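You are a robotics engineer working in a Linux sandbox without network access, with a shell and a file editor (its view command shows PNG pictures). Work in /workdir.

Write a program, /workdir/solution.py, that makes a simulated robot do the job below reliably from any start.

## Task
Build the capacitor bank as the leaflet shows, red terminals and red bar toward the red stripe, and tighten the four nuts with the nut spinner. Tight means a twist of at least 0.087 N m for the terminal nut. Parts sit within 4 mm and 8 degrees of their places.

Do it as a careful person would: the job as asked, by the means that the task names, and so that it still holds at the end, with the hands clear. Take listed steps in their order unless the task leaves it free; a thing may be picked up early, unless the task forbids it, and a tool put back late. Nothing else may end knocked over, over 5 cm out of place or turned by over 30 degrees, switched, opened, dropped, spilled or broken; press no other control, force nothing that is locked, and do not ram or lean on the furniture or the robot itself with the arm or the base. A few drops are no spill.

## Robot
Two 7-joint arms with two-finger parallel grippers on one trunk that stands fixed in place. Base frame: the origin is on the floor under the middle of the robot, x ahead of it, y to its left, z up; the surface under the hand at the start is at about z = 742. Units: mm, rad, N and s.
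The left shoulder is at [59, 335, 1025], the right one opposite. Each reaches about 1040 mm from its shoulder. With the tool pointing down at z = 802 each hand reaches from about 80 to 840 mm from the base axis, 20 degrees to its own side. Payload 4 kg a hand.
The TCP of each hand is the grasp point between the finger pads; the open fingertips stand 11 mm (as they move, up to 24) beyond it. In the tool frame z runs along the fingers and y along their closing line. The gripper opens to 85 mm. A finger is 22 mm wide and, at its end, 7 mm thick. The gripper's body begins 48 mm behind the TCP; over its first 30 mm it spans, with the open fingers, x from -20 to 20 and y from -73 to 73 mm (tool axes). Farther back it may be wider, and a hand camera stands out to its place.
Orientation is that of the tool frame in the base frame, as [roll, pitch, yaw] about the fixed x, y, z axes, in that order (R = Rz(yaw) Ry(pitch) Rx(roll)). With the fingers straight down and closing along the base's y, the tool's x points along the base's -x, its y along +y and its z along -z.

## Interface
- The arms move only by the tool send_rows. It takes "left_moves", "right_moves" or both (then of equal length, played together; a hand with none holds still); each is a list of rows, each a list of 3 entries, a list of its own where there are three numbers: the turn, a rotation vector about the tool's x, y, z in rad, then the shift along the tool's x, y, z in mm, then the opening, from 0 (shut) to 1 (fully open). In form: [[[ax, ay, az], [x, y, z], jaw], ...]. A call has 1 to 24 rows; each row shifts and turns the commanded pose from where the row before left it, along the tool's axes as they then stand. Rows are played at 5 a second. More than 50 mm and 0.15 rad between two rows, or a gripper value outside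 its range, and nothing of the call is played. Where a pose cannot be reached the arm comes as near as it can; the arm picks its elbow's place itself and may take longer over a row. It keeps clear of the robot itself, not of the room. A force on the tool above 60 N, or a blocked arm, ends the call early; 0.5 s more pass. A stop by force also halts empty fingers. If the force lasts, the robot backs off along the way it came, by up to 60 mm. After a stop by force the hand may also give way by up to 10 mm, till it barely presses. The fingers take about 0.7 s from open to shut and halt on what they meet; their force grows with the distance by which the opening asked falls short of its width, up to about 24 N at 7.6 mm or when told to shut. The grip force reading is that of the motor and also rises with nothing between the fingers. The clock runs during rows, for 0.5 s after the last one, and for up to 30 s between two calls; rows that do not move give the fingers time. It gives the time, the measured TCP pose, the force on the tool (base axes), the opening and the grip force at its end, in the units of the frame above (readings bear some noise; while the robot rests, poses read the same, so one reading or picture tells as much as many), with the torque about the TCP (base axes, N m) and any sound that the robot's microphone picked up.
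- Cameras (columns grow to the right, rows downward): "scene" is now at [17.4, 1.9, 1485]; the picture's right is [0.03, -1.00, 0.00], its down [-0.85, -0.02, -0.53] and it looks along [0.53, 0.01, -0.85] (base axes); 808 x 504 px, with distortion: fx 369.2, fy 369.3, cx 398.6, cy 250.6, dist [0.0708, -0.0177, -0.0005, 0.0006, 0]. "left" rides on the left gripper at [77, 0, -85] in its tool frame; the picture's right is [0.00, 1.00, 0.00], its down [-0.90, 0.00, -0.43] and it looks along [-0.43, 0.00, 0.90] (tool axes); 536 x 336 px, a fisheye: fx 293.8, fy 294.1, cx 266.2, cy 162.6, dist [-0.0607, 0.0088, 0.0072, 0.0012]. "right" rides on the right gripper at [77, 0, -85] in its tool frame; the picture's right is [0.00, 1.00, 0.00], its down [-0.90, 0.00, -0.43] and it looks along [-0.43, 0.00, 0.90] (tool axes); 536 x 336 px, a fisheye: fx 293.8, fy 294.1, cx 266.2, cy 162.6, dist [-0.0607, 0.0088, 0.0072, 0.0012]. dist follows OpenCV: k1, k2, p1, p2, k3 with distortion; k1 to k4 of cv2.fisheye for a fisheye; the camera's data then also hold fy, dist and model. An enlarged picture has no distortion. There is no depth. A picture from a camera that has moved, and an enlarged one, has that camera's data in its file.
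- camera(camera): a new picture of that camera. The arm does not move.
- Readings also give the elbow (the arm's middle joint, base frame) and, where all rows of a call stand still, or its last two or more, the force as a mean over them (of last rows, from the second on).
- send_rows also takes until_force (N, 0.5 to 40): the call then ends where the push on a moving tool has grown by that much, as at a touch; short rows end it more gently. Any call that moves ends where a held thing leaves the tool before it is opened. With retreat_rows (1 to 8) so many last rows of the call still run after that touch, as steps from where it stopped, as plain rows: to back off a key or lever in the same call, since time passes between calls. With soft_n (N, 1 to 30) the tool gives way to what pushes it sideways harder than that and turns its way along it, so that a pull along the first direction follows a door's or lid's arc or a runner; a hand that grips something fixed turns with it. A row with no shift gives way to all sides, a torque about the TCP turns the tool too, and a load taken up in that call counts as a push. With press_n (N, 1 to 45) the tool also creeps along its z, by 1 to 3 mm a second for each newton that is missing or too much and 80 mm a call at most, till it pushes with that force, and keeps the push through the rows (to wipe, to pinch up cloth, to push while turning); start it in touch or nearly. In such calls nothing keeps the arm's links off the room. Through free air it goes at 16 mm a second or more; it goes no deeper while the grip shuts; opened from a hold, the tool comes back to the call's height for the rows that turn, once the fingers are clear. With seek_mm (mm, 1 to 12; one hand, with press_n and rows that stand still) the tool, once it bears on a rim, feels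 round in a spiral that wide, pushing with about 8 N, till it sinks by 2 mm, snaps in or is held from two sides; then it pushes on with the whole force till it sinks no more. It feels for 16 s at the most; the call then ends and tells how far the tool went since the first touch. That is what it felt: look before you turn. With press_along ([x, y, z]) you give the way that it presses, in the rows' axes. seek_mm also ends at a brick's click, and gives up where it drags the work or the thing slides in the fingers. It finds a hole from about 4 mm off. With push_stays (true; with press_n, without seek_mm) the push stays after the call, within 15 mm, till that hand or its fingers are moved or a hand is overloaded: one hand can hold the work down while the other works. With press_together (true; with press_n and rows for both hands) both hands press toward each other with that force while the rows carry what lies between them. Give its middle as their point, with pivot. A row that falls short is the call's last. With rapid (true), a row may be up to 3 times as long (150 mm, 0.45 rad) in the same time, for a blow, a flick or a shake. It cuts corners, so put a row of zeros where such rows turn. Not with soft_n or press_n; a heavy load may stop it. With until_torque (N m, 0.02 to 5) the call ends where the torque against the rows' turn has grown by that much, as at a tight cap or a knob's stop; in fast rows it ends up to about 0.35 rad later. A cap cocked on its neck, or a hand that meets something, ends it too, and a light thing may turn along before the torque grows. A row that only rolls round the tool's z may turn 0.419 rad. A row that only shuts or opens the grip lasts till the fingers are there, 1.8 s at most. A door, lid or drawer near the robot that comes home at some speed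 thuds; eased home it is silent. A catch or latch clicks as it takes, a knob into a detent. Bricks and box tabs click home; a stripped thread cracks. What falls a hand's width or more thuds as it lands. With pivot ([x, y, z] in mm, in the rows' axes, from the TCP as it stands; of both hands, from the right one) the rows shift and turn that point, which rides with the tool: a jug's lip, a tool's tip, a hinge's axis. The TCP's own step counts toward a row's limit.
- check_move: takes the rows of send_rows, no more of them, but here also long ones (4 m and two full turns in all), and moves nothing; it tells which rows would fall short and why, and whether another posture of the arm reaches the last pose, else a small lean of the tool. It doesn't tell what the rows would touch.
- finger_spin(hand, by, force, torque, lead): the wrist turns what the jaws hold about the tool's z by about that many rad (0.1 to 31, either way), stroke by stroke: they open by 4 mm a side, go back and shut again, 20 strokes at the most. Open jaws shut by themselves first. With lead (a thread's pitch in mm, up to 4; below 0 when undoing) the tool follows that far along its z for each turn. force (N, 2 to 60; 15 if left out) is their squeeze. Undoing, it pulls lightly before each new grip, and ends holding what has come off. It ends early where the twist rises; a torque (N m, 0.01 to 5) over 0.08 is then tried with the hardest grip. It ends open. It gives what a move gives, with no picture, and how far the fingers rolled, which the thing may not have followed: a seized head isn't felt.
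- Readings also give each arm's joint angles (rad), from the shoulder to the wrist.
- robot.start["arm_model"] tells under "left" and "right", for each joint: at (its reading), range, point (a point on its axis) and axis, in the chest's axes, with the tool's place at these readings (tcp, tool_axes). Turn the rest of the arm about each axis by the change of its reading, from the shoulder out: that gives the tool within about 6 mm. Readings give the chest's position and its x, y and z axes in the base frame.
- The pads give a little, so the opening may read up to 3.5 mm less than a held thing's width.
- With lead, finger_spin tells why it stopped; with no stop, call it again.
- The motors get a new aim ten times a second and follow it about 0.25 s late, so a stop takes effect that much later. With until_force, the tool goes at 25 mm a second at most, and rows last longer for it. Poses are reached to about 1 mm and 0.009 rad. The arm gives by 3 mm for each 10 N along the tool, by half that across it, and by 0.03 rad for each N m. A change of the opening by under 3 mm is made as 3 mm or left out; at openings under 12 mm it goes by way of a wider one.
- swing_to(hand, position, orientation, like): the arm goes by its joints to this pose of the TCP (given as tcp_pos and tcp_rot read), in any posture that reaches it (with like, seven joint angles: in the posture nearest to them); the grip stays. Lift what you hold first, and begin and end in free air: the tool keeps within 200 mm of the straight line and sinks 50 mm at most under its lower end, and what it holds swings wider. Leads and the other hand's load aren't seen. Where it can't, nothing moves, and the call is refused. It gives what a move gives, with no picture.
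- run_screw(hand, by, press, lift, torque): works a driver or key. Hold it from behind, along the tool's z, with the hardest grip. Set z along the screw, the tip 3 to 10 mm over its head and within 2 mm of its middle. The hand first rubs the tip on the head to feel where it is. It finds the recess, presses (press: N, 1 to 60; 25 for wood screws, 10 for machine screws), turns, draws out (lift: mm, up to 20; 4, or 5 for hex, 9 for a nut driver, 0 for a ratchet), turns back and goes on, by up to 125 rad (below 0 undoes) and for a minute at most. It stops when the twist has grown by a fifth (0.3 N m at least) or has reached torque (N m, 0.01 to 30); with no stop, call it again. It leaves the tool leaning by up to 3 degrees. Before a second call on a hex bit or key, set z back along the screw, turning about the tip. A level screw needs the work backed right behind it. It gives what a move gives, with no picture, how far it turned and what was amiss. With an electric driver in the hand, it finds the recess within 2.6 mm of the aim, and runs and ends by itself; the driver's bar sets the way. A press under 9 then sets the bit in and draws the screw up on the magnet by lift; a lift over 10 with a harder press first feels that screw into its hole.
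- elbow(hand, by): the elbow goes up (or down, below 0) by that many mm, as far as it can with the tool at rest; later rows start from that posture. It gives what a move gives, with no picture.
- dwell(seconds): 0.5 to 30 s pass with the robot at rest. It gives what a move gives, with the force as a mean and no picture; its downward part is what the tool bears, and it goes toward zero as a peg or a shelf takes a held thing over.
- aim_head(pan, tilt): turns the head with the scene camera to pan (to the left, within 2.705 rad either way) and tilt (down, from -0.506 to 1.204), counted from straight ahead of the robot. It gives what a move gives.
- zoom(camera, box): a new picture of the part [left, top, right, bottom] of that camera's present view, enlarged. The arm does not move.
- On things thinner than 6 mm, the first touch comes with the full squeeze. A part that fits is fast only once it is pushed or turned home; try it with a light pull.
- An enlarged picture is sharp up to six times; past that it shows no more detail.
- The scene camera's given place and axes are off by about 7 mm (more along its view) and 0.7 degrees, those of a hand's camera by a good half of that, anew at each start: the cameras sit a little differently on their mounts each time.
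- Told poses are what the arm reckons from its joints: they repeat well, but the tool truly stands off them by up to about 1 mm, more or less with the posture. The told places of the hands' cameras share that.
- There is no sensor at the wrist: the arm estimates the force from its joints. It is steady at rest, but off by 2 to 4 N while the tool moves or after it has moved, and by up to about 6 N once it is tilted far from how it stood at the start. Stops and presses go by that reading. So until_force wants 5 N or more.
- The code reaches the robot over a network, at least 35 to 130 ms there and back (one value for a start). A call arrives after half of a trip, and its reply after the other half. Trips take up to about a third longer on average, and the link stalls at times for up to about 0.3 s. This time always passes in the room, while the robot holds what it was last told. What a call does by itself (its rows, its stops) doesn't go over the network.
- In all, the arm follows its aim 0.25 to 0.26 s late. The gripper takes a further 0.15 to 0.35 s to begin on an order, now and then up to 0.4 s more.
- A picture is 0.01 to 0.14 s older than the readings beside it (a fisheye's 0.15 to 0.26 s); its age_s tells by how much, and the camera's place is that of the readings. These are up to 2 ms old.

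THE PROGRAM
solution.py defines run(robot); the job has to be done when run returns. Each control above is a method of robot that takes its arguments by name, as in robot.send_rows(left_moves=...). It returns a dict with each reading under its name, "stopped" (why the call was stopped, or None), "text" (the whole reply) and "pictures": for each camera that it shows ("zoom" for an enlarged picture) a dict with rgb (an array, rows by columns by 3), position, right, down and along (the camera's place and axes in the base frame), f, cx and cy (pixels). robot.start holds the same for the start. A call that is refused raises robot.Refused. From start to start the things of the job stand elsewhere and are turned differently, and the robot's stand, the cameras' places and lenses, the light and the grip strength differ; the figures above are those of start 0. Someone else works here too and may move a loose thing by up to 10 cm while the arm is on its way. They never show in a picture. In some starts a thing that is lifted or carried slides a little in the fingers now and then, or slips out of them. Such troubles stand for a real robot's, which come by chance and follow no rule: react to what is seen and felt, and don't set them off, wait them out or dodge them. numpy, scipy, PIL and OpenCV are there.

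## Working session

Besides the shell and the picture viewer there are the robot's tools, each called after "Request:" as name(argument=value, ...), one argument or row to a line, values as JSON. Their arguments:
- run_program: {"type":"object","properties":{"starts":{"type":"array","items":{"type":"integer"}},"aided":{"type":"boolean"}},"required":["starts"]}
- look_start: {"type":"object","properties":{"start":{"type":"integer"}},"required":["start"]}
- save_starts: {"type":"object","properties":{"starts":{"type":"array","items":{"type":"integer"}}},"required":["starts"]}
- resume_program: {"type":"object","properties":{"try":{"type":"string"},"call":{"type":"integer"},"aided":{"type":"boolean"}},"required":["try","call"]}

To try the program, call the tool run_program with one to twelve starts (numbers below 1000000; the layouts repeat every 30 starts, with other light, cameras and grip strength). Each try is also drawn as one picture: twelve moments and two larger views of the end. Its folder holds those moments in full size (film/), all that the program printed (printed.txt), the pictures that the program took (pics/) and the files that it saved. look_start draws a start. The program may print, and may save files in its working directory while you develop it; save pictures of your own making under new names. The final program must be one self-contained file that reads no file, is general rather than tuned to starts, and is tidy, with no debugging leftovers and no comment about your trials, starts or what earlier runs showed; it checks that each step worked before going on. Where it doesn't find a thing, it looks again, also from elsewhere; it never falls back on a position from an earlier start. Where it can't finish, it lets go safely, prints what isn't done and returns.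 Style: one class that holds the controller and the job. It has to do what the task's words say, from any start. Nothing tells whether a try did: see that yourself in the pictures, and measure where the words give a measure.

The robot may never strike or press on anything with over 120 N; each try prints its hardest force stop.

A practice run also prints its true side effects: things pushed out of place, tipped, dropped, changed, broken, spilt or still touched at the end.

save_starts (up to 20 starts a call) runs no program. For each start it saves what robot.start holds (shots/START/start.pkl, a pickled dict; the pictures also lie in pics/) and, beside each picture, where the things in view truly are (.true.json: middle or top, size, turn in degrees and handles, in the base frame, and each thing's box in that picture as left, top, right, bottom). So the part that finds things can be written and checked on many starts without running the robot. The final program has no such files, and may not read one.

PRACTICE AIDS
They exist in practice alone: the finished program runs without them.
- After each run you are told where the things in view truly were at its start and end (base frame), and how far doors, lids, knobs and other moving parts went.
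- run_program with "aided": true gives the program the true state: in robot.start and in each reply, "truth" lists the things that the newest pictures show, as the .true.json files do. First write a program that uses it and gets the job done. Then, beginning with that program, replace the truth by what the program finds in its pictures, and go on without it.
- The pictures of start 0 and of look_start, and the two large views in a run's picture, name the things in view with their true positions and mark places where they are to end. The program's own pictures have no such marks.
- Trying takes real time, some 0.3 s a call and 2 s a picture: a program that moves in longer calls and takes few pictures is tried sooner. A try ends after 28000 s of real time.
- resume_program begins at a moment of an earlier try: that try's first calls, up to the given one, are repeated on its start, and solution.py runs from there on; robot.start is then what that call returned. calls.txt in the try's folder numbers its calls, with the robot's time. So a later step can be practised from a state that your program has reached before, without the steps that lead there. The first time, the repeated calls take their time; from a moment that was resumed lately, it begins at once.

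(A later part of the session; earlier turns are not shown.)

```bash
cd /workdir && sed -n 420,780p src/main.py
```

```text
def project(view, points):
    seen = place(inv(view["camera"]), points)
    return seen[..., :2] / np.maximum(seen[..., 2:], 1.0) * view["f"] + view["centre"]


def sample(image, pixels, border=cv2.BORDER_REPLICATE):
    return cv2.remap(image, pixels.astype(np.float32), None, cv2.INTER_LINEAR, borderMode=border, borderValue=0.2)


def search(view, kind, low, high, height, count=1, cell=2.0):
    """The places between the corners low and high where a thing of that kind, lying at that height, fits the picture best.

    Returns pairs of a score from 0 to 1 and a frame, the best first.
    """
    patches = PATCHES[kind]
    pad = int(max(norm(points[:, :2], axis=1).max() for _, points, _ in patches) / cell) + 2
    xs, ys = (start + cell * np.arange(-pad, (end - start) // cell + pad) for start, end in zip(low, high))
    rows, columns = len(xs) - 2 * pad, len(ys) - 2 * pad
    plane = np.stack(np.meshgrid(xs, ys, [height], indexing="ij"), axis=-1)[:, :, 0]
    layers = {(colour, z): sample(view["maps"][colour], project(view, plane + (0, 0, z)), cv2.BORDER_CONSTANT)
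              for colour, points, _ in patches for z in set(points[:, 2])}
    yaws = np.arange(-120, -59, 2) if kind == "leaflet" else [0] if "nut" in kind else np.arange(-180, 180, 4)
    best, best_yaw = np.zeros((rows, columns)), np.zeros((rows, columns))
    for yaw in np.radians(yaws):
        total = 0
        for colour, points, weight in patches:
            cells = np.rint(place(flat(0, 0, 0, yaw), points)[:, :2] / cell).astype(int) + pad
            found = sum(layers[colour, z][i:i + rows, j:j + columns] for (i, j), z in zip(cells, points[:, 2]))
            total = total + weight * np.log(0.02 + found / len(points))
        score = np.exp(total / sum(weight for _, _, weight in patches))
        best_yaw[score > best] = yaw
        best = np.maximum(best, score)
    places = []
    for _ in range(count):
        i, j = np.unravel_index(best.argmax(), best.shape)
        places.append((best[i, j], flat(xs[i + pad], ys[j + pad], height, best_yaw[i, j]) @ lying(kind)))
        best[np.hypot(*np.ogrid[-i:rows - i, -j:columns - j]) * cell < min(35, 1.3 * radius_of(kind))] = 0
    return places


# The things' edges, by which they are measured

def level_edge(outline, inside, outside="any", keep=slice(None)):
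    """An edge to look for: its points, their tangents and outward normals, and the colours on its two sides."""
    points, normals = outline[0][keep], outline[1][keep]
    return points, np.cross((0, 0, 1), normals), normals, inside, outside


def facing(outline, eye):
    return np.sum((eye - outline[0]) * outline[1], axis=1) > 0


def far_edge(outline, eye, inside, outside="any"):
    return level_edge(outline, inside, outside, ~facing(outline, eye))


def slab_edge(outline, thickness, eye, inside, outside="any", keep=slice(None)):
    """The border of a flat piece: the foot of the sides that face the eye, and the top of the others."""
    points = outline[0] + np.outer(~facing(outline, eye), (0, 0, thickness))
    return level_edge((points, outline[1]), inside, outside, keep)


def hole(outline):
    return outline[0], -outline[1]


def flanks(centres, axis, radius, eye, inside, outside="any"):
    """The two side lines of a round rod as the eye sees them."""
    toward = np.cross(axis, np.cross(eye - centres, axis))
    distance = norm(toward, axis=1, keepdims=True)
    toward, cosine = toward / distance, np.minimum(np.reshape(radius, (-1, 1)) / distance, 1)
    normals = [cosine * toward + side * np.sqrt(1 - cosine ** 2) * np.cross(axis, toward) for side in (-1, 1)]
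    points = np.vstack([centres + np.reshape(radius, (-1, 1)) * normal for normal in normals])
    return points, np.tile(axis, (len(points), 1)).astype(float), np.vstack(normals), inside, outside


def hexagon(z):
    turns = [flat(0, 0, z, side * np.pi / 3) for side in range(6)]
    points = np.vstack([place(turn, grid([5], np.linspace(-2, 2, 5), [0])) for turn in turns])
    return points, np.repeat([turn[:3, 0] for turn in turns], 5, axis=0)


def spinner_edges(eye):
    """The spinner's edges. From afar, its bright steel mirrors the mat at the rims and looks thinner."""
    from_behind = eye[0] < -100
    shaft, socket = (3.3, 7.25) if norm(eye[1:]) < 125 else (2.9, 6.5)
    rods = [(np.arange(-8, 4, 2.0), [12.3, 12.5, 12.8, 13.0, 13.2, 13.1], "yellow"),
            (np.arange(40 if from_behind else 16, 105, 4.0), shaft, "any"), (np.arange(114, 134, 1.5), socket, "any")]
    bands = [(-14.5, 12, -1, 0.7, "yellow", "dark"), (SPINNER_TIP[0] - 0.3, socket - 0.15, 1, 0.2, "any", "any")]
    if from_behind:
        bands += [(105.7, shaft, 1, 0.3, "any", "any"), (112.3, socket, 1, -0.8, "any", "any")]
    else:
        rods += [(np.arange(-80, -40, 2.0), np.linspace(16.4, 16.0, 20), "dark")]
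        bands += [(-79, 16.3, 1, 0.7, "yellow", "dark")]
    found = [flanks(grid(stations, [0], [0]), (1, 0, 0), radius, eye, colour) for stations, radius, colour in rods]
    for x, radius, way, least_facing, inside, outside in bands:
        points, normals = (place(frame(turn=(0, np.pi / 2, 0)), part) for part in circle(0, 0, radius, 0, radius / 8))
        keep = normals[:, 1:] @ eye[1:] / norm(eye[1:]) > least_facing
        outward = np.tile((way, 0.0, 0.0), (keep.sum(), 1))
        found.append((points[keep] + (x, 0, 0), np.cross((1, 0, 0), normals[keep]), outward, inside, outside))
    return found


def edges(kind, eye):
    """The edges by which a thing is measured, as seen from eye; all in the thing's own frame."""
    if kind == "plate":
        found = [slab_edge(contour(0, 0, 74.3, 41.3, 1, 0.3, 4), 4.6, eye, "not mat", "mat"),
                 level_edge(contour(0, -36.5, 50, 3.4, 0, PLATE_TOP, 4), "reddish", "grey")]
        for x in RINGS:
            found += [far_edge(circle(x, 0, 30, 28.2, 4), eye, "dark"), far_edge(hole(circle(x, 0, 25.6, 27.3, 4)), eye, "dark")]
        return found
    if kind == "capacitor":
        found = [far_edge(circle(0, 0, 24.8, 78, 3), eye, "reddish"),
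                 level_edge(hole(circle(0, 0, 19.6, 79.8, 3)), "reddish", "dark"),
                 level_edge(circle(0, ROWS[0], 9.1, 80.3, 1.5), "red")]
        return found + [far_edge(circle(0, y, 5.9, COLLAR_TOP - 0.5, 1.5), eye, "grey") for y in ROWS]
    if kind == "barrier":
        return [slab_edge(contour(0, 0, 46, 23, 3, 0, 3), 2.5, eye, "light")] + [
            slab_edge(hole(contour(x, y, 7.5, 6.3, 6.3, 0)), 2.5, eye, "light") for x in RINGS for y in ROWS]
    if kind in BARS:
        outline = contour(0, 0, 41, 7, 2, 0, 1.5)
        return [slab_edge(outline, BAR_THICKNESS, eye, "tan", keep=abs(outline[0][:, 0]) > 22),
                level_edge(contour(0, -5.2, 8.5, 1.25, 0, 26.6, 1.2), "tan")] + [
            slab_edge(hole(contour(x, 0, 4.5, 3.5, 3.5, 0, 1.5)), BAR_THICKNESS, eye, "tan") for x in RINGS]
    if kind == "holder":
        return [slab_edge(contour(0, 0, 80, 18, 1, 0, 4), 7.5, eye, "tan")]
    if kind == "nut":
        return [level_edge(hexagon(NUT_HEIGHT), "grey")]
    if kind == "stud":
        return [level_edge(circle(0, 0, radius, z, 0.5), "any") for radius, z in ((2, 0), (3, -1))]
    return spinner_edges(eye)


def edges_in_view(view, kind, pose, blockers):
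    """Yields those points of each edge that nothing hides, with what it takes to probe across them.

    That is: the points, the step across the edge that moves them by one pixel, their pixels, the edge's normals
    in the picture, the mm per pixel, and the colours inside and outside.
    """
    eye = view["camera"][:3, 3]
    steps = np.r_[1.5:30:1.5, 30:220:3]
    for points, tangents, normals, inside, outside in edges(kind, place(inv(pose), eye)):
        spots = place(pose, points)
        distance = norm(eye - spots, axis=1, keepdims=True)
        rays = spots[:, None] + steps[:, None] * ((eye - spots) / distance)[:, None]
        pixels = project(view, spots)
        clear = ((pixels > 4) & (pixels < np.array(view["rgb"].shape[1::-1]) - 5)).all(axis=1)
        for other, solids in [(pose, SOLIDS[kind][1:])] + list(blockers) + view["gripper"]:
            clear &= (clearance(rays, other, solids) > np.minimum(0.12 * steps - 0.3, 1.2)).all(axis=1)
        if clear.any():
            along, out = (20 * (project(view, place(pose, points + 0.05 * way)) - pixels) for way in (tangents, normals))
            across = along[:, ::-1] * (1, -1) / norm(along, axis=1, keepdims=True)
            gain = np.sum(across * out, axis=1, keepdims=True)
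            columns = points, normals / np.maximum(abs(gain), 0.2), pixels, across * np.sign(gain), distance / view["f"]
            yield *(column[clear] for column in columns), inside, outside


def edge_merit(view, near, far, inside, outside):
    """The colour's step between two sets of pixels, and how well those between two others fit an edge's colours."""
    step = sample(view["smooth"], near[1]) - sample(view["smooth"], near[0])
    strength = norm(step - 0.5 * step.mean(axis=2, keepdims=True), axis=2)
    within, beyond, other = (sample(view["maps"][colour], pixels) for colour, pixels in zip((inside, inside, outside), (*far, far[1])))
    return strength, np.minimum(strength / 0.15, 1 + 0.3 * strength) * (0.15 + within) * (1.15 - beyond) * (0.5 + other)


def find_edges(view, kind, pose, span, blockers):
    """Looks up to span mm to both sides of the thing's edges.

    Returns, for each edge point in plain view: the point, the pixel where the edge was found,
    the edge's normal in mm per pixel, and how clear the edge was (0 to 1).
    """
    results = [(np.zeros((0, 3)), np.zeros((0, 2)), np.zeros((0, 2)), np.zeros(0))]
    for points, _, pixels, across, scale, inside, outside in edges_in_view(view, kind, pose, blockers):
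        limit = int(np.ceil(2 * max(span / scale.mean(), 2)))
        offsets = np.arange(-limit, limit + 1) / 2
        probes = [pixels[:, None] + (offsets + shift)[:, None] * across[:, None] for shift in (-1, 1, -3, 3)]
        strength, merit = edge_merit(view, probes[:2], probes[2:], inside, outside)
        merit *= (strength >= np.roll(strength, 1, axis=1)) & (strength >= np.roll(strength, -1, axis=1))
        best = (merit * np.exp(-0.7 * (2 * offsets / limit) ** 2))[:, 1:-1].argmax(axis=1) + 1
        each = np.arange(len(best))
        before, at, after = (strength[each, best + shift] for shift in (-1, 0, 1))
        offset = offsets[best] + 0.25 * np.clip((before - after) / np.minimum(before - 2 * at + after, -1e-6), -2, 2)
        results.append((points, pixels + offset[:, None] * across, across * scale, ramp(merit[each, best], 0.04, 0.3)))
    return tuple(np.concatenate(column) for column in zip(*results))


def scan(views, kind, guess, spread, axes, blockers):
    """Tries many poses within twice spread of guess; returns, in units of spread, the one that lies best on the edges."""
    seen = [(view, edge) for view in views for edge in edges_in_view(view, kind, guess, blockers)]
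    random = np.random.default_rng(0)
    trials = random.uniform(-2, 2, (3000, 6)) * (spread > 0)
    for scatter in (0.25, 0.1, 0.04):
        poses = axes @ frame(*np.hsplit(trials * spread, 2)) @ inv(axes) @ guess
        total = np.zeros(len(trials))
        for view, (points, pixel_step, _, _, scale, inside, outside) in seen:
            probes = [project(view, (points + way * pixel_step) @ poses[:, :3, :3].transpose(0, 2, 1) + poses[:, None, :3, 3])
                      for way in np.array([-1, 1]) * max(1.5, (0.3 + 1.5 * scatter) / scale.mean())]
            total += edge_merit(view, probes, probes, inside, outside)[1].sum(axis=1)
        best = trials[np.argsort(-total * (1 - 0.01 * np.sum(trials ** 2, axis=1)))[:25]]
        trials = np.repeat(best, 40, axis=0) + scatter * random.normal(size=(1000, 6)) * (spread > 0)
    return best[0]


def fit(views, kind, guess, spread, axes, blockers=(), start=(0,) * 6, spans=(2.5, 1.5, 1, 0.7), camera_spread=(0,) * 6):
    """Fits a thing's edges to the pictures, beginning at start (in units of spread).

    spread tells how far off guess may be, along and about axes, and camera_spread the same for the camera's mount.
    Returns the pose, the share of its edges that agree, and the mount's change.
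    """
    spread = np.r_[spread, camera_spread]
    free = np.flatnonzero(spread)

    def moved(values):
        change = np.zeros(12)
        change[free] = values * spread[free]
        mount = frame(change[6:9], change[9:])
        pose = axes @ frame(change[:3], change[3:6]) @ inv(axes) @ guess
        return pose, [dict(view, camera=view["camera"] @ mount) for view in views], mount

    def misses(values):
        pose, shifted, _ = moved(values)
        return np.concatenate([np.sum((project(view, place(pose, points)) - pixels) * normals, axis=1)
                               for view, (points, pixels, normals, _) in zip(shifted, found)])

    values = np.r_[start, np.zeros(6)][free]
    for span in spans:
        pose, shifted, _ = moved(values)
        found = [find_edges(view, kind, pose, span, blockers) for view in shifted]
        clarity = np.concatenate([columns[3] for columns in found])
        if len(clarity) < 12:
            return guess, 0.0, np.eye(4)
        for tolerance in np.array([0.6, 0.4, 0.25, 0.25]) * span:
            miss = misses(values)
            slopes = np.column_stack([(misses(values + 1e-4 * unit) - miss) / 1e-4 for unit in np.eye(len(free))])
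            weights = clarity / (1 + (miss / tolerance) ** 2) ** 2 * 2000 * len(views) / len(miss)
            values -= np.linalg.solve(slopes.T * weights @ slopes + np.eye(len(free)), slopes.T * weights @ miss + values)
    pose, _, mount = moved(values)
    pixel_size = np.concatenate([norm(columns[2], axis=1) for columns in found])
    return pose, np.mean((clarity > 0.3) & (abs(misses(values)) < np.maximum(0.45, 1.7 * pixel_size))), mount


def locate(views, kind, guess, spread, wide_spread, axes, blockers=()):
    """A thing's pose and the share of its edges that agree: within spread of guess or, if that fits poorly, wide_spread."""
    pose, agreement, _ = fit(views, kind, guess, spread, axes, blockers)
    if agreement < 0.85:
        start = scan(views, kind, guess, np.array(wide_spread), axes, blockers)
        other, other_agreement, _ = fit(views, kind, guess, wide_spread, axes, blockers, start, (1.5, 1, 0.7))
        if other_agreement > agreement + 0.04:
            return other, other_agreement
    return pose, agreement


class Builder:
    """Controls both arms and does the job. A step that goes wrong raises RuntimeError and is begun afresh."""

    def __init__(self, robot):
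        self.robot, self.readings, self.lens = robot, robot.start, robot.start["pictures"]
        self.opening = dict.fromkeys(HANDS, FULL_OPENING)
        self.level = dict.fromkeys(HANDS, TABLE)
        self.correction, self.gain = {}, {}
        self.things, self.held = {}, {}
        self.fallen, self.mounted, self.tight = set(), [], []
        self.misses = Counter()
        self.overview = self.spinner_home = None

    # Arms

    def call(self, control, **arguments):
        """Uses one of the robot's controls, and notices when a held thing has slipped out."""
        self.readings = getattr(self.robot, control)(**arguments)
        stopped = self.readings["stopped"]
        for hand, hold in list(self.held.items()):
            if self.width(hand) < 0.6 * hold.width or f"({hand} hand): the held thing left" in (stopped or ""):
                self.release(hand, 10)
                raise RuntimeError(f"the {hold.name} has slipped out of the {hand} hand")
        return stopped

    def tool(self, hand):
        turn = Rotation.from_euler("xyz", self.readings[hand + "_tcp_rot"]).as_rotvec()
        return frame(self.readings[hand + "_tcp_pos"], turn)

    def width(self, hand):
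        return self.readings[hand + "_width"]

    def play(self, hand, poses, **options):
        """Sends the hand through these poses and tells why it was stopped, if it was."""
        rows = []
        for before, after in zip([self.tool(hand)] + poses, poses):
            step = inv(before) @ after
            only_rolls = norm(step[:3, 3]) < 1.2 and norm(turn_of(step)[:2]) < 0.004
            parts = [before] + between(before, after, 45, 0.4 if only_rolls else 0.14)
            for step in (inv(first) @ second for first, second in zip(parts, parts[1:])):
                rows.append([turn_of(step).tolist(), step[:3, 3].tolist(), self.opening[hand] / FULL_OPENING])
        for first in range(0, len(rows), 24):
            stopped = self.call("send_rows", **{hand + "_moves": rows[first:first + 24]}, **options)
            if stopped:
                return stopped
        return None

    def follow(self, hand, poses):
        """Plays poses through free air; the hand has to arrive."""
        stopped = self.play(hand, poses)
        miss = inv(poses[-1]) @ self.tool(hand)
        if stopped or norm(miss[:3, 3]) > 10 or norm(turn_of(miss)) > 0.05:
            raise RuntimeError(f"the {hand} hand did not arrive ({stopped or 'out of reach'})")

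    def move(self, hand, goal, step=40.0):
        self.follow(hand, between(self.tool(hand), goal, step, 0.13))

    def settle(self, hand, goal):
        """Moves to goal and corrects what the arm misses sideways."""
        for _ in range(4):
            self.move(hand, goal, 25)
            if apart(self.tool(hand), goal) < 0.5:
                return

    def approach(self, hand, goal, force=8.0, step=4.0):
        """Goes gently to goal, or until it touches something, and tells how many mm short it ended."""
        self.play(hand, between(self.tool(hand), goal, step, 0.13), until_force=force)
        return (inv(self.tool(hand)) @ goal)[2, 3]

    def grip(self, hand, opening):
        """Drives the fingers to that opening and returns the one that they reach."""
        self.opening[hand] = float(min(opening, FULL_OPENING))
        self.play(hand, [self.tool(hand)] * 3)
        return self.width(hand)

    def swing(self, hand, goal):
        """Goes by the joints to a downward pose, with the elbow straight up."""
        _, direction, lean, bend = posture(hand, goal)
        joints = [-SIDE[hand] * direction, lean, 0, bend, 0, np.pi - lean - bend, -SIDE[hand] * roll_of(hand, goal)]
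        orientation = Rotation.from_matrix(goal[:3, :3]).as_euler("xyz")
        stopped = self.call("swing_to", hand=hand, position=goal[:3, 3].tolist(), orientation=orientation.tolist(),
                            like=[float(angle) for angle in joints])
        if stopped:
            raise RuntimeError(f"the {hand} arm was stopped ({stopped})")

    def cruise(self, hand):
        """The height at which the hand, and what hangs from it, passes over everything on the table."""
        if hand not in self.held:
            return CRUISE
        hold = self.held[hand]
        return max(CRUISE, TABLE + 135 + place(hold.frame, solid_points(SOLIDS[self.kind(hold.name)]))[:, 2].max())

    def travel(self, hand, goal):
        """Takes the hand, pointing down, over everything on the table to the place above goal."""
        start, end = self.tool(hand)[:3, 3], goal[:3, 3]
        roll = np.clip(roll_of(hand, self.tool(hand)), -MOST_ROLL, MOST_ROLL)
        corners = [start] + [np.r_[point[:2], max(point[2], self.cruise(hand))] for point in (start, end)]
        poses = []
        for first, last in zip(corners, corners[1:]):
            count = int(np.ceil(norm(last - first) / 32))
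            poses += [above(hand, point, point[2], roll) for point in np.linspace(first, last, count + 1)[1:]]
        if poses:
            self.follow(hand, poses)
        self.swing(hand, above(hand, end, corners[-1][2], np.clip(roll_of(hand, goal), -2.9, 2.9)))

    def park(self, hand):
        """Takes the hand up and aside, out of the way of the head's camera and of the other arm."""
        direction = 0.0 if hand == "left" else -0.4
        x, y = SHOULDER[hand][:2] + 345 * np.array([np.cos(direction), np.sin(direction)])
```

```bash
cd /workdir && sed -n 780,1150p src/main.py
```

```text
        x, y = SHOULDER[hand][:2] + 345 * np.array([np.cos(direction), np.sin(direction)])
        if norm(self.tool(hand)[:3, 3] - (x, y, PARKED)) > 20:
            self.travel(hand, downward(x, y, PARKED, direction + SIDE[hand] * np.pi / 2))

    def use(self, hand):
        self.park(other_hand(hand))

    def hover(self, hand, position, back=0.0):
        """Takes the hand over position; that many mm back from it, its camera looks down more steeply."""
        self.use(hand)
        roll = 0.0 if back else np.clip(roll_of(hand, self.tool(hand)), -2.5, 2.5)
        self.travel(hand, above(hand, position, CRUISE, roll) @ frame((-back, 0, 0)))

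    # Pictures

    def zoom(self, camera, box):
        """An enlarged picture with its camera's frame. A hand's camera is placed from the TCP, which reads truer."""
        picture = self.robot.zoom(camera=camera, box=[float(edge) for edge in box])["pictures"]["zoom"]
        axes = np.column_stack([picture["right"], picture["down"], picture["along"]])
        pose = frame(picture["position"], Rotation.from_matrix(axes).as_rotvec())
        if camera in HANDS:
            pose[:3, 3] = self.tool(camera)[:3, 3] + pose[:3, :3] @ MOUNT[:3, :3].T @ MOUNT[:3, 3]
        rgb = self.balanced(camera, picture["rgb"].astype(np.float32))
        return {"rgb": rgb, "smooth": cv2.GaussianBlur(rgb, (0, 0), 0.8), "maps": colour_maps(rgb), "f": picture["f"],
                "centre": (picture["cx"], picture["cy"]), "camera": pose @ self.correction.get(camera, np.eye(4)),
                "gripper": [(self.tool(hand), gripper_solids(self.width(hand))[4 * (hand == camera):]) for hand in HANDS]}

    def balanced(self, camera, rgb):
        """The picture without its colour cast, judged by the mat where enough of it shows."""
        red, green, blue = cv2.split(rgb)
        mat = (red < 0.7 * green) & (abs(blue - 1.05 * green) < 0.2 * green) & (green > 30)
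        if mat.mean() > 0.15 or camera not in self.gain:
            self.gain[camera] = MAT / np.median(rgb[mat] if mat.any() else rgb.reshape(-1, 3), axis=0)
        return rgb * self.gain[camera]

    def look(self, hand, point, radius):
        """An enlarged picture of the hand's camera that holds everything within radius of point."""
        self.call("dwell", seconds=0.5)
        lens = self.lens[hand]
        seen = place(inv(self.tool(hand) @ MOUNT @ self.correction.get(hand, np.eye(4))), point)
        angle = np.arctan2(norm(seen[:2]), seen[2])
        bent = angle * (1 + lens["dist"][0] * angle ** 2)
        middle = seen[:2] / max(norm(seen[:2]), 1e-6) * bent * lens["f"] + (lens["cx"], lens["cy"])
        size = np.array(lens["rgb"].shape[1::-1])
        half = np.clip(lens["f"] * np.arctan2(radius, norm(seen)), 55, 0.45 * size.min())
        middle = np.clip(middle, half, size - half)
        return self.zoom(hand, np.r_[middle - half, middle + half])

    # Finding things

    def kind(self, name):
        return "fallen " * (name in self.fallen) + kind_of(name)

    def obstacles(self, *but):
        return [(pose, SOLIDS[self.kind(name)]) for name, pose in self.things.items() if name not in but]

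    def vacant(self, pose, *but):
        """Whether none of the noted things stands in that place."""
        return all(clearance(pose[:3, 3] + (0, 0, 3), *obstacle) > 2 for obstacle in self.obstacles(*but))

    def note(self, name, pose):
        """Notes where a thing stands. What is mounted goes with the plate, and a twin cannot be in the same place."""
        for other in list(self.things):
            if name == "plate" and other in self.mounted:
                self.things[other] = pose @ inv(self.things[name]) @ self.things[other]
            elif {name, other} == set(CAPACITORS) and other not in self.mounted and apart(pose, self.things[other]) < 30:
                del self.things[other]
        self.things[name] = pose
        self.fallen.discard(name)

    def glimpses(self, name):
        """The places where the head's last picture shows something like that thing."""
        return [pose for score, pose in search(self.overview, kind_of(name), (200, -460), (860, 400), TABLE, 4) if score > 0.45]

    def survey(self, *but):
        """Looks over the mat with the head's camera and notes roughly where the loose things lie."""
        for hand in HANDS:
            self.park(hand)
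        self.call("aim_head", pan=0.0, tilt=1.0)
        lens = self.lens["scene"]
        self.overview = self.zoom("scene", np.tile([lens["cx"], lens["cy"]], 2) + lens["f"] * np.array([-0.62, -0.45, 0.62, 0.33]))
        names = [name for name in LOOSE if name not in list(but) + self.mounted + [hold.name for hold in self.held.values()]]
        for name in names:
            self.things.pop(name, None)
        for name in names:
            for pose in [pose for pose in self.glimpses(name) if self.vacant(pose)][:1]:
                self.note(name, pose)

    def blockers(self, name, guess):
        """What may hide the named thing, if it is at guess: the bank's other parts and what the hands hold."""
        shift = guess @ inv(self.things[name]) if name == "plate" and self.mounted else np.eye(4)
        return ([(shift @ self.things[other], SOLIDS[kind_of(other)]) for other in self.mounted if other != name]
                + [(self.tool(hand) @ hold.frame, SOLIDS[self.kind(hold.name)]) for hand, hold in self.held.items()])

    def measure(self, hand, name, guesses, view, slack):
        """Looks for a thing's edges within twice slack of each guess and notes the best fit; tells whether there was one."""
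        kind = kind_of(name)
        turn = {"stud": 0, "nut": 0.27}.get(kind, slack / radius_of(kind))
        spread = np.array([slack, slack, 0 if hand in self.correction else 6, 0, 0, turn])
        found, best = None, 0.77 if kind in ("nut", "stud") else 0.65
        for guess in guesses:
            if best < 0.85:
                pose, agreement = locate([view], kind, guess, spread, spread, flat(*guess[:3, 3], yaw_of(guess)), self.blockers(name, guess))
                if agreement > best:
                    found, best = pose, agreement
        if found is not None:
            self.note(name, found)
        return found is not None

    def inspect(self, hand, name, guess=None):
        """Takes a close picture of a thing, at guess or where it is noted, and measures it."""
        kind, guess = kind_of(name), self.things[name] if guess is None else guess
        return self.measure(hand, name, [guess], self.look(hand, middle_of(kind, guess), radius_of(kind) + 12), 2.5)

    def candidates(self, hand, view, name, kind, position, span):
        """Scores and places, within span of position, that look like a thing of that kind and are not taken; the best first.

        A nut may lie on the holder as well as on the mat.
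        """
        small, found = "nut" in kind, []
        ignored = [name] if small or "fallen" in kind else [other for other in self.things if name == "plate" or other not in self.mounted]
        for height in (0, HOLDER_TOP)[:1 + small]:
            for score, pose in search(view, kind, position[:2] - span, position[:2] + span, self.level[hand] + height, 3 + 7 * small, 2 - small):
                rests = not height or not self.vacant(lifted(pose, -5), name)
                if score > (0.75 if small else 0.6) and rests and self.vacant(pose, *ignored):
                    found.append((score, pose))
        return sorted(found, key=lambda entry: -entry[0])

    def recognise(self, hand, name, view, places):
        """Measures an upright thing at one of these places. By their colours alone, a bar's two ends look alike."""
        turns = (0, np.pi) if name in BARS else (0,)
        return self.measure(hand, name, [pose @ flat(0, 0, 0, turn) for pose in places for turn in turns], view, 4)

    def examine(self, hand, name, position):
        """Looks closely from above at what may be the named thing, upright or fallen over; tells whether it is."""
        kind = kind_of(name)
        self.hover(hand, position, 40)
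        view = self.look(hand, position, 2 * radius_of(kind) + 20)
        upright, fallen = (self.candidates(hand, view, name, each, position, radius_of(kind)) for each in (kind, "fallen " + kind))
        if self.recognise(hand, name, view, [pose for _, pose in upright]):
            return True
        if fallen and fallen[0][0] > max([0.72] + [score for score, _ in upright]):
            self.note(name, fallen[0][1])
            self.fallen.add(name)
            return True
        return False

    def sight(self, hand, name, position):
        """Looks with the hand's camera for a loose thing at or near position; tells whether it was found."""
        kind = kind_of(name)
        self.hover(hand, position)
        view = self.look(hand, np.r_[position[:2], TABLE], 200)
        doubtful = self.candidates(hand, view, name, kind, position, 125)
        if kind != "nut":
            noted = [self.things[name]] if name in self.things else []
            if self.recognise(hand, name, view, noted + [pose for _, pose in doubtful]):
                return hand in self.correction or self.calibrate(hand, name)
            doubtful = []
        if "fallen " + kind in PATCHES:
            doubtful += self.candidates(hand, view, name, "fallen " + kind, position, 125)
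        return any(self.examine(hand, name, pose[:3, 3]) for _, pose in doubtful[:4])

    def calibrate(self, hand, name):
        """Finds how the hand's camera sits on its mount by looking at one thing from several poses."""
        pose = self.things[name]
        first = np.copysign(1.6, roll_of(hand, self.tool(hand)))
        views = []
        for roll, height, tilts in ((first, 1000, [0]), (0, CRUISE, [0.35, -0.35]), (-first, 890, [0])):
            station = above(hand, pose[:3, 3], height, roll)
            self.travel(hand, station)
            for tilt in tilts:
                self.move(hand, station @ frame(turn=(tilt, 0, 0)))
                views.append(self.look(hand, pose[:3, 3], radius_of(name) + 25))
            self.move(hand, station)
        pose, agreement, change = fit(views, name, pose, (10, 10, 10, 0, 0, 0.05), pose, spans=(14, 10, 7, 4, 2, 1, 0.7, 0.7),
                                      camera_spread=(5, 5, 5, 0.01, 0.01, 0.01))
        if agreement < 0.8:
            raise RuntimeError(f"the {name} was not seen alike from all sides")
        self.correction[hand], self.level[hand] = change, pose[2, 3]
        self.note(name, pose)
        return True

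    @staticmethod
    def nearer_hand(position, hands=HANDS):
        return min(hands, key=lambda hand: bearing(hand, position)[0] - 250 * (hand == "left"))

    def finds_on_peg(self, name):
        """Looks for a nut on the holder's pegs."""
        self.find("holder")
        holder = self.things["holder"]
        hand = min(HANDS, key=lambda each: self.tool(each)[2, 3])
        pegs = np.roll(PEGS, -sum(kind_of(other) == "nut" for other in self.mounted))
        return any(self.inspect(hand, name, holder @ flat(x, 0, PEG_TOP)) for x in pegs)

    def find(self, name, hands=HANDS):
        """Locates a loose thing: where it was last seen, else where it belongs or the head sees it, else all over the mat."""
        def seen_near(positions):
            return any(self.sight(self.nearer_hand(position, hands), name, position) for position in positions)

        last = self.things[name][:3, 3] if name in self.things else None
        if last is not None and seen_near([last]):
            return
        if name != "plate":
            self.things.pop(name, None)
        if kind_of(name) == "nut":
            if self.finds_on_peg(name):
                return
            hints = [self.things[other] for other in ("holder", "plate")]
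        else:
            self.survey(name)
            hints = self.glimpses(name)
        sweep = grid(np.arange(280, 701, 140), np.arange(300, -261, -140), [TABLE])
        middle = sweep.mean(axis=0) if last is None else last
        if not seen_near([pose[:3, 3] for pose in hints] + sorted(sweep, key=lambda position: norm(position - middle))):
            raise RuntimeError(f"the {name} is nowhere to be seen")

    # Handling things

    def room(self, name, tool, opening):
        """How much room the gripper has, in that pose, to all but the named thing and what lies under its fingertips."""
        points = place(tool, solid_points(gripper_solids(opening)))
        lowest = points[:, 2].min()
        return min([100] + [clearance(points, pose, [solid for solid in solids if pose[2, 3] + solid[5] > lowest]).min()
                            for pose, solids in self.obstacles(name)])

    def plan(self, name, pose, ways):
        """The merit of the best of these ways of taking a thing from that pose, and that way, if any is possible."""
        options = [(-np.inf, None)]
        for hand, grasp, goal in ways:
            taking = pose @ grasp.frame
            ease = min(ease_of(hand, taking), ease_of(hand, goal), 0.6)
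            if ease > 0:
                ease = min(ease, self.room(name, taking, grasp.opening) / 15, self.room(name, taking, grasp.width) / 15,
                           self.room(name, goal, grasp.width + 7) + 2)
            if ease > 0:
                drawbacks = grasp.drawback + 0.2 * self.misses[name, hand, id(grasp)] + 0.2 * (hand == "right")
                options.append((ease - drawbacks - 0.02 * abs(roll_of(hand, taking) - roll_of(hand, goal)), Way(hand, grasp, goal)))
        return max(options, key=lambda option: option[0])

    def free_places(self, name):
        """The freest poses on the bare mat, within reach of both hands, in which the thing can be left standing."""
        self.survey(name, "holder")
        kind = self.kind(name)
        upright = RIGHTED.get(kind, lying(kind))
        outline = place(upright, solid_points(SOLIDS[kind])) * (1, 1, 0)
        spots = [spot for spot in grid(np.arange(300, 601, 30), np.arange(-180, 151, 30), [TABLE])
                 if max(bearing(hand, spot)[0] for hand in HANDS) < reach(CRUISE) - 20]
        poses = [flat(*spot, yaw) for spot in spots for yaw in np.arange(8) * np.pi / 4]
        points = np.array([place(pose, outline) for pose in poses])
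        room = np.min([clearance(points + (0, 0, 2), *obstacle).min(axis=1) for obstacle in self.obstacles(name)], axis=0)
        freedom = np.minimum(room, 60) * sample(self.overview["maps"]["mat"], project(self.overview, points)).mean(axis=1) ** 4
        return [poses[index] @ upright for index in np.argsort(-freedom)[:64] if freedom[index] > 3]

    def pick(self, name, way):
        """Takes a thing that has just been found."""
        hand, grasp, _ = way
        over = 40 if name in self.fallen else top_of(kind_of(name)) - place(grasp.frame, (0, 0, fingertip(grasp.width)))[2] + 8
        self.use(hand)
        self.opening[hand] = grasp.opening
        self.misses[name, hand, id(grasp)] += 1
        self.travel(hand, self.things[name] @ grasp.frame)
        self.move(hand, backed(self.things[name] @ grasp.frame, over + 20))
        if name not in self.fallen and not self.inspect(hand, name):
            raise RuntimeError(f"the {name} is not where it was")
        goal = self.things[name] @ grasp.frame
        self.settle(hand, backed(goal, over))
        if self.approach(hand, goal) > 2:
            raise RuntimeError(f"the fingers met something on their way to the {name}")
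        self.settle(hand, goal)
        if not grasp.width / 3 < self.grip(hand, 0) < grasp.width + 2.5:
            raise RuntimeError(f"the fingers did not get hold of the {name}")
        self.misses[name, hand, id(grasp)] -= 1
        if name == "spinner" and self.spinner_home is None:
            self.spinner_home = self.things[name]
        del self.things[name]
        self.held[hand] = Hold(name, inv(grasp.frame), self.width(hand))
        self.move(hand, lifted(self.tool(hand), over + 10), 15)
        self.check_hold(hand)

    def check_hold(self, hand):
        """Measures how the held thing sits in the fingers, and returns its frame in the tool's frame."""
        hold, tool = self.held[hand], self.tool(hand)
        if hold.name in self.fallen:
            return hold.frame
        kind, guess = kind_of(hold.name), tool @ hold.frame
        views = [self.look(hand, middle_of(kind, guess), radius_of(kind) + 12)]
        spreads = (1.0, 0.7, 1.0, 0.005, 0.01, 0.02), (1.5, 0.5, 4, 0.005, 0.06, 0.015)
        if self.drives(hand):
            views.append(self.look(hand, place(guess, (120, 0, 0)), 28))
            spreads = (0.3, 0.5, 2, 0.004, 0.02, 0.004), (1, 0.5, 6, 0.012, 0.03, 0.004)
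        pose, agreement = locate(views, kind, guess, *spreads, tool @ frame((0, 0, 12)))
        if agreement > 0.55:
            self.held[hand] = hold._replace(frame=inv(tool) @ pose)
        return self.held[hand].frame

    def release(self, hand, wider):
        """Opens the fingers that much wider than what they held, which is then noted on the table below."""
        name, held_frame, width = self.held.pop(hand)
        pose = self.tool(hand) @ held_frame
        self.note(name, flat(*pose[:2, 3], self.level[hand], yaw_of(pose)) @ lying(kind_of(name)))
        self.grip(hand, width + wider)

    def let_go(self, hand, wider):
        self.release(hand, wider)
        self.move(hand, backed(self.tool(hand), 45), 15)

    def put_down(self, hand, pose):
        """Sets the held thing on the mat in that pose."""
        self.travel(hand, pose @ inv(self.held[hand].frame))
        self.move(hand, lifted(pose @ inv(self.held[hand].frame), 30))
        goal = pose @ inv(self.check_hold(hand))
        self.move(hand, lifted(goal, 8), 15)
        self.approach(hand, lifted(goal, -6), 6, 2)
        self.let_go(hand, 14)

    def lay_aside(self, hand):
        """Sets what the hand holds on a free part of the mat."""
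        name, held_frame, width = self.held[hand]

        def ease(pose):
            return min(ease_of(hand, pose @ inv(held_frame)), self.room(name, pose @ inv(held_frame), width + 14) / 15)

        places = [pose for pose in self.free_places(name) if ease(pose) > 0]
        if not places:
            raise RuntimeError(f"there is no room for the {name}")
        self.put_down(hand, max(places, key=ease))

    def relocate(self, name, ways):
        """Sets a thing that has fallen over, or lies awkwardly, down where one of these ways can begin."""
        options = [(-np.inf, None, None)]
        for pose in self.free_places(name):
            merit, way = self.plan(name, self.things[name], ways_to(self.kind(name), [pose]))
            if way and name not in self.fallen:
                merit += self.plan(name, pose, ways)[0]
            options.append((merit, way, pose))
        _, way, pose = max(options, key=lambda option: option[0])
        if not way:
            raise RuntimeError(f"neither hand can get at the {name}")
        self.pick(name, way)
        self.put_down(way.hand, pose)

    def fetch(self, name, ways):
        """Gets a thing into a hand for the best of these ways, and returns that way."""
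        for _ in range(4):
            self.find(name)
            way = name not in self.fallen and self.plan(name, self.things[name], ways)[1]
            if way:
                self.pick(name, way)
                return way
            self.relocate(name, ways)
        raise RuntimeError(f"the {name} will not stand within reach")

    # Building the bank

    def seats(self, name):
        """The poses in which a part sits rightly in the bank."""
        plate = self.things["plate"]
        if name in CAPACITORS:
            return [plate @ flat(RINGS[CAPACITORS.index(name)], 0, PLATE_TOP)]
        height = plate[2, 3] + PLATE_TOP
        if name == "barrier":
            first, second = (self.things[capacitor][:2, 3] for capacitor in CAPACITORS)
            yaw = np.arctan2(*(second - first)[::-1])
            return [flat(*(first + second) / 2, height + CAN_TOP, yaw + turn) for turn in (0, np.pi)]
        barrier = self.things["barrier"]
        yaw = yaw_of(barrier) + np.pi * (np.cos(yaw_of(barrier) - yaw_of(plate)) < 0) + np.pi * BARS.index(name)
        return [flat(*barrier[:2, 3], height + COLLAR_TOP, yaw) @ flat(0, ROWS[0], 0)]

    def stud(self, nut):
        """The frame on the tip of the stud that a nut belongs on."""
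        plate = self.things["plate"]
```

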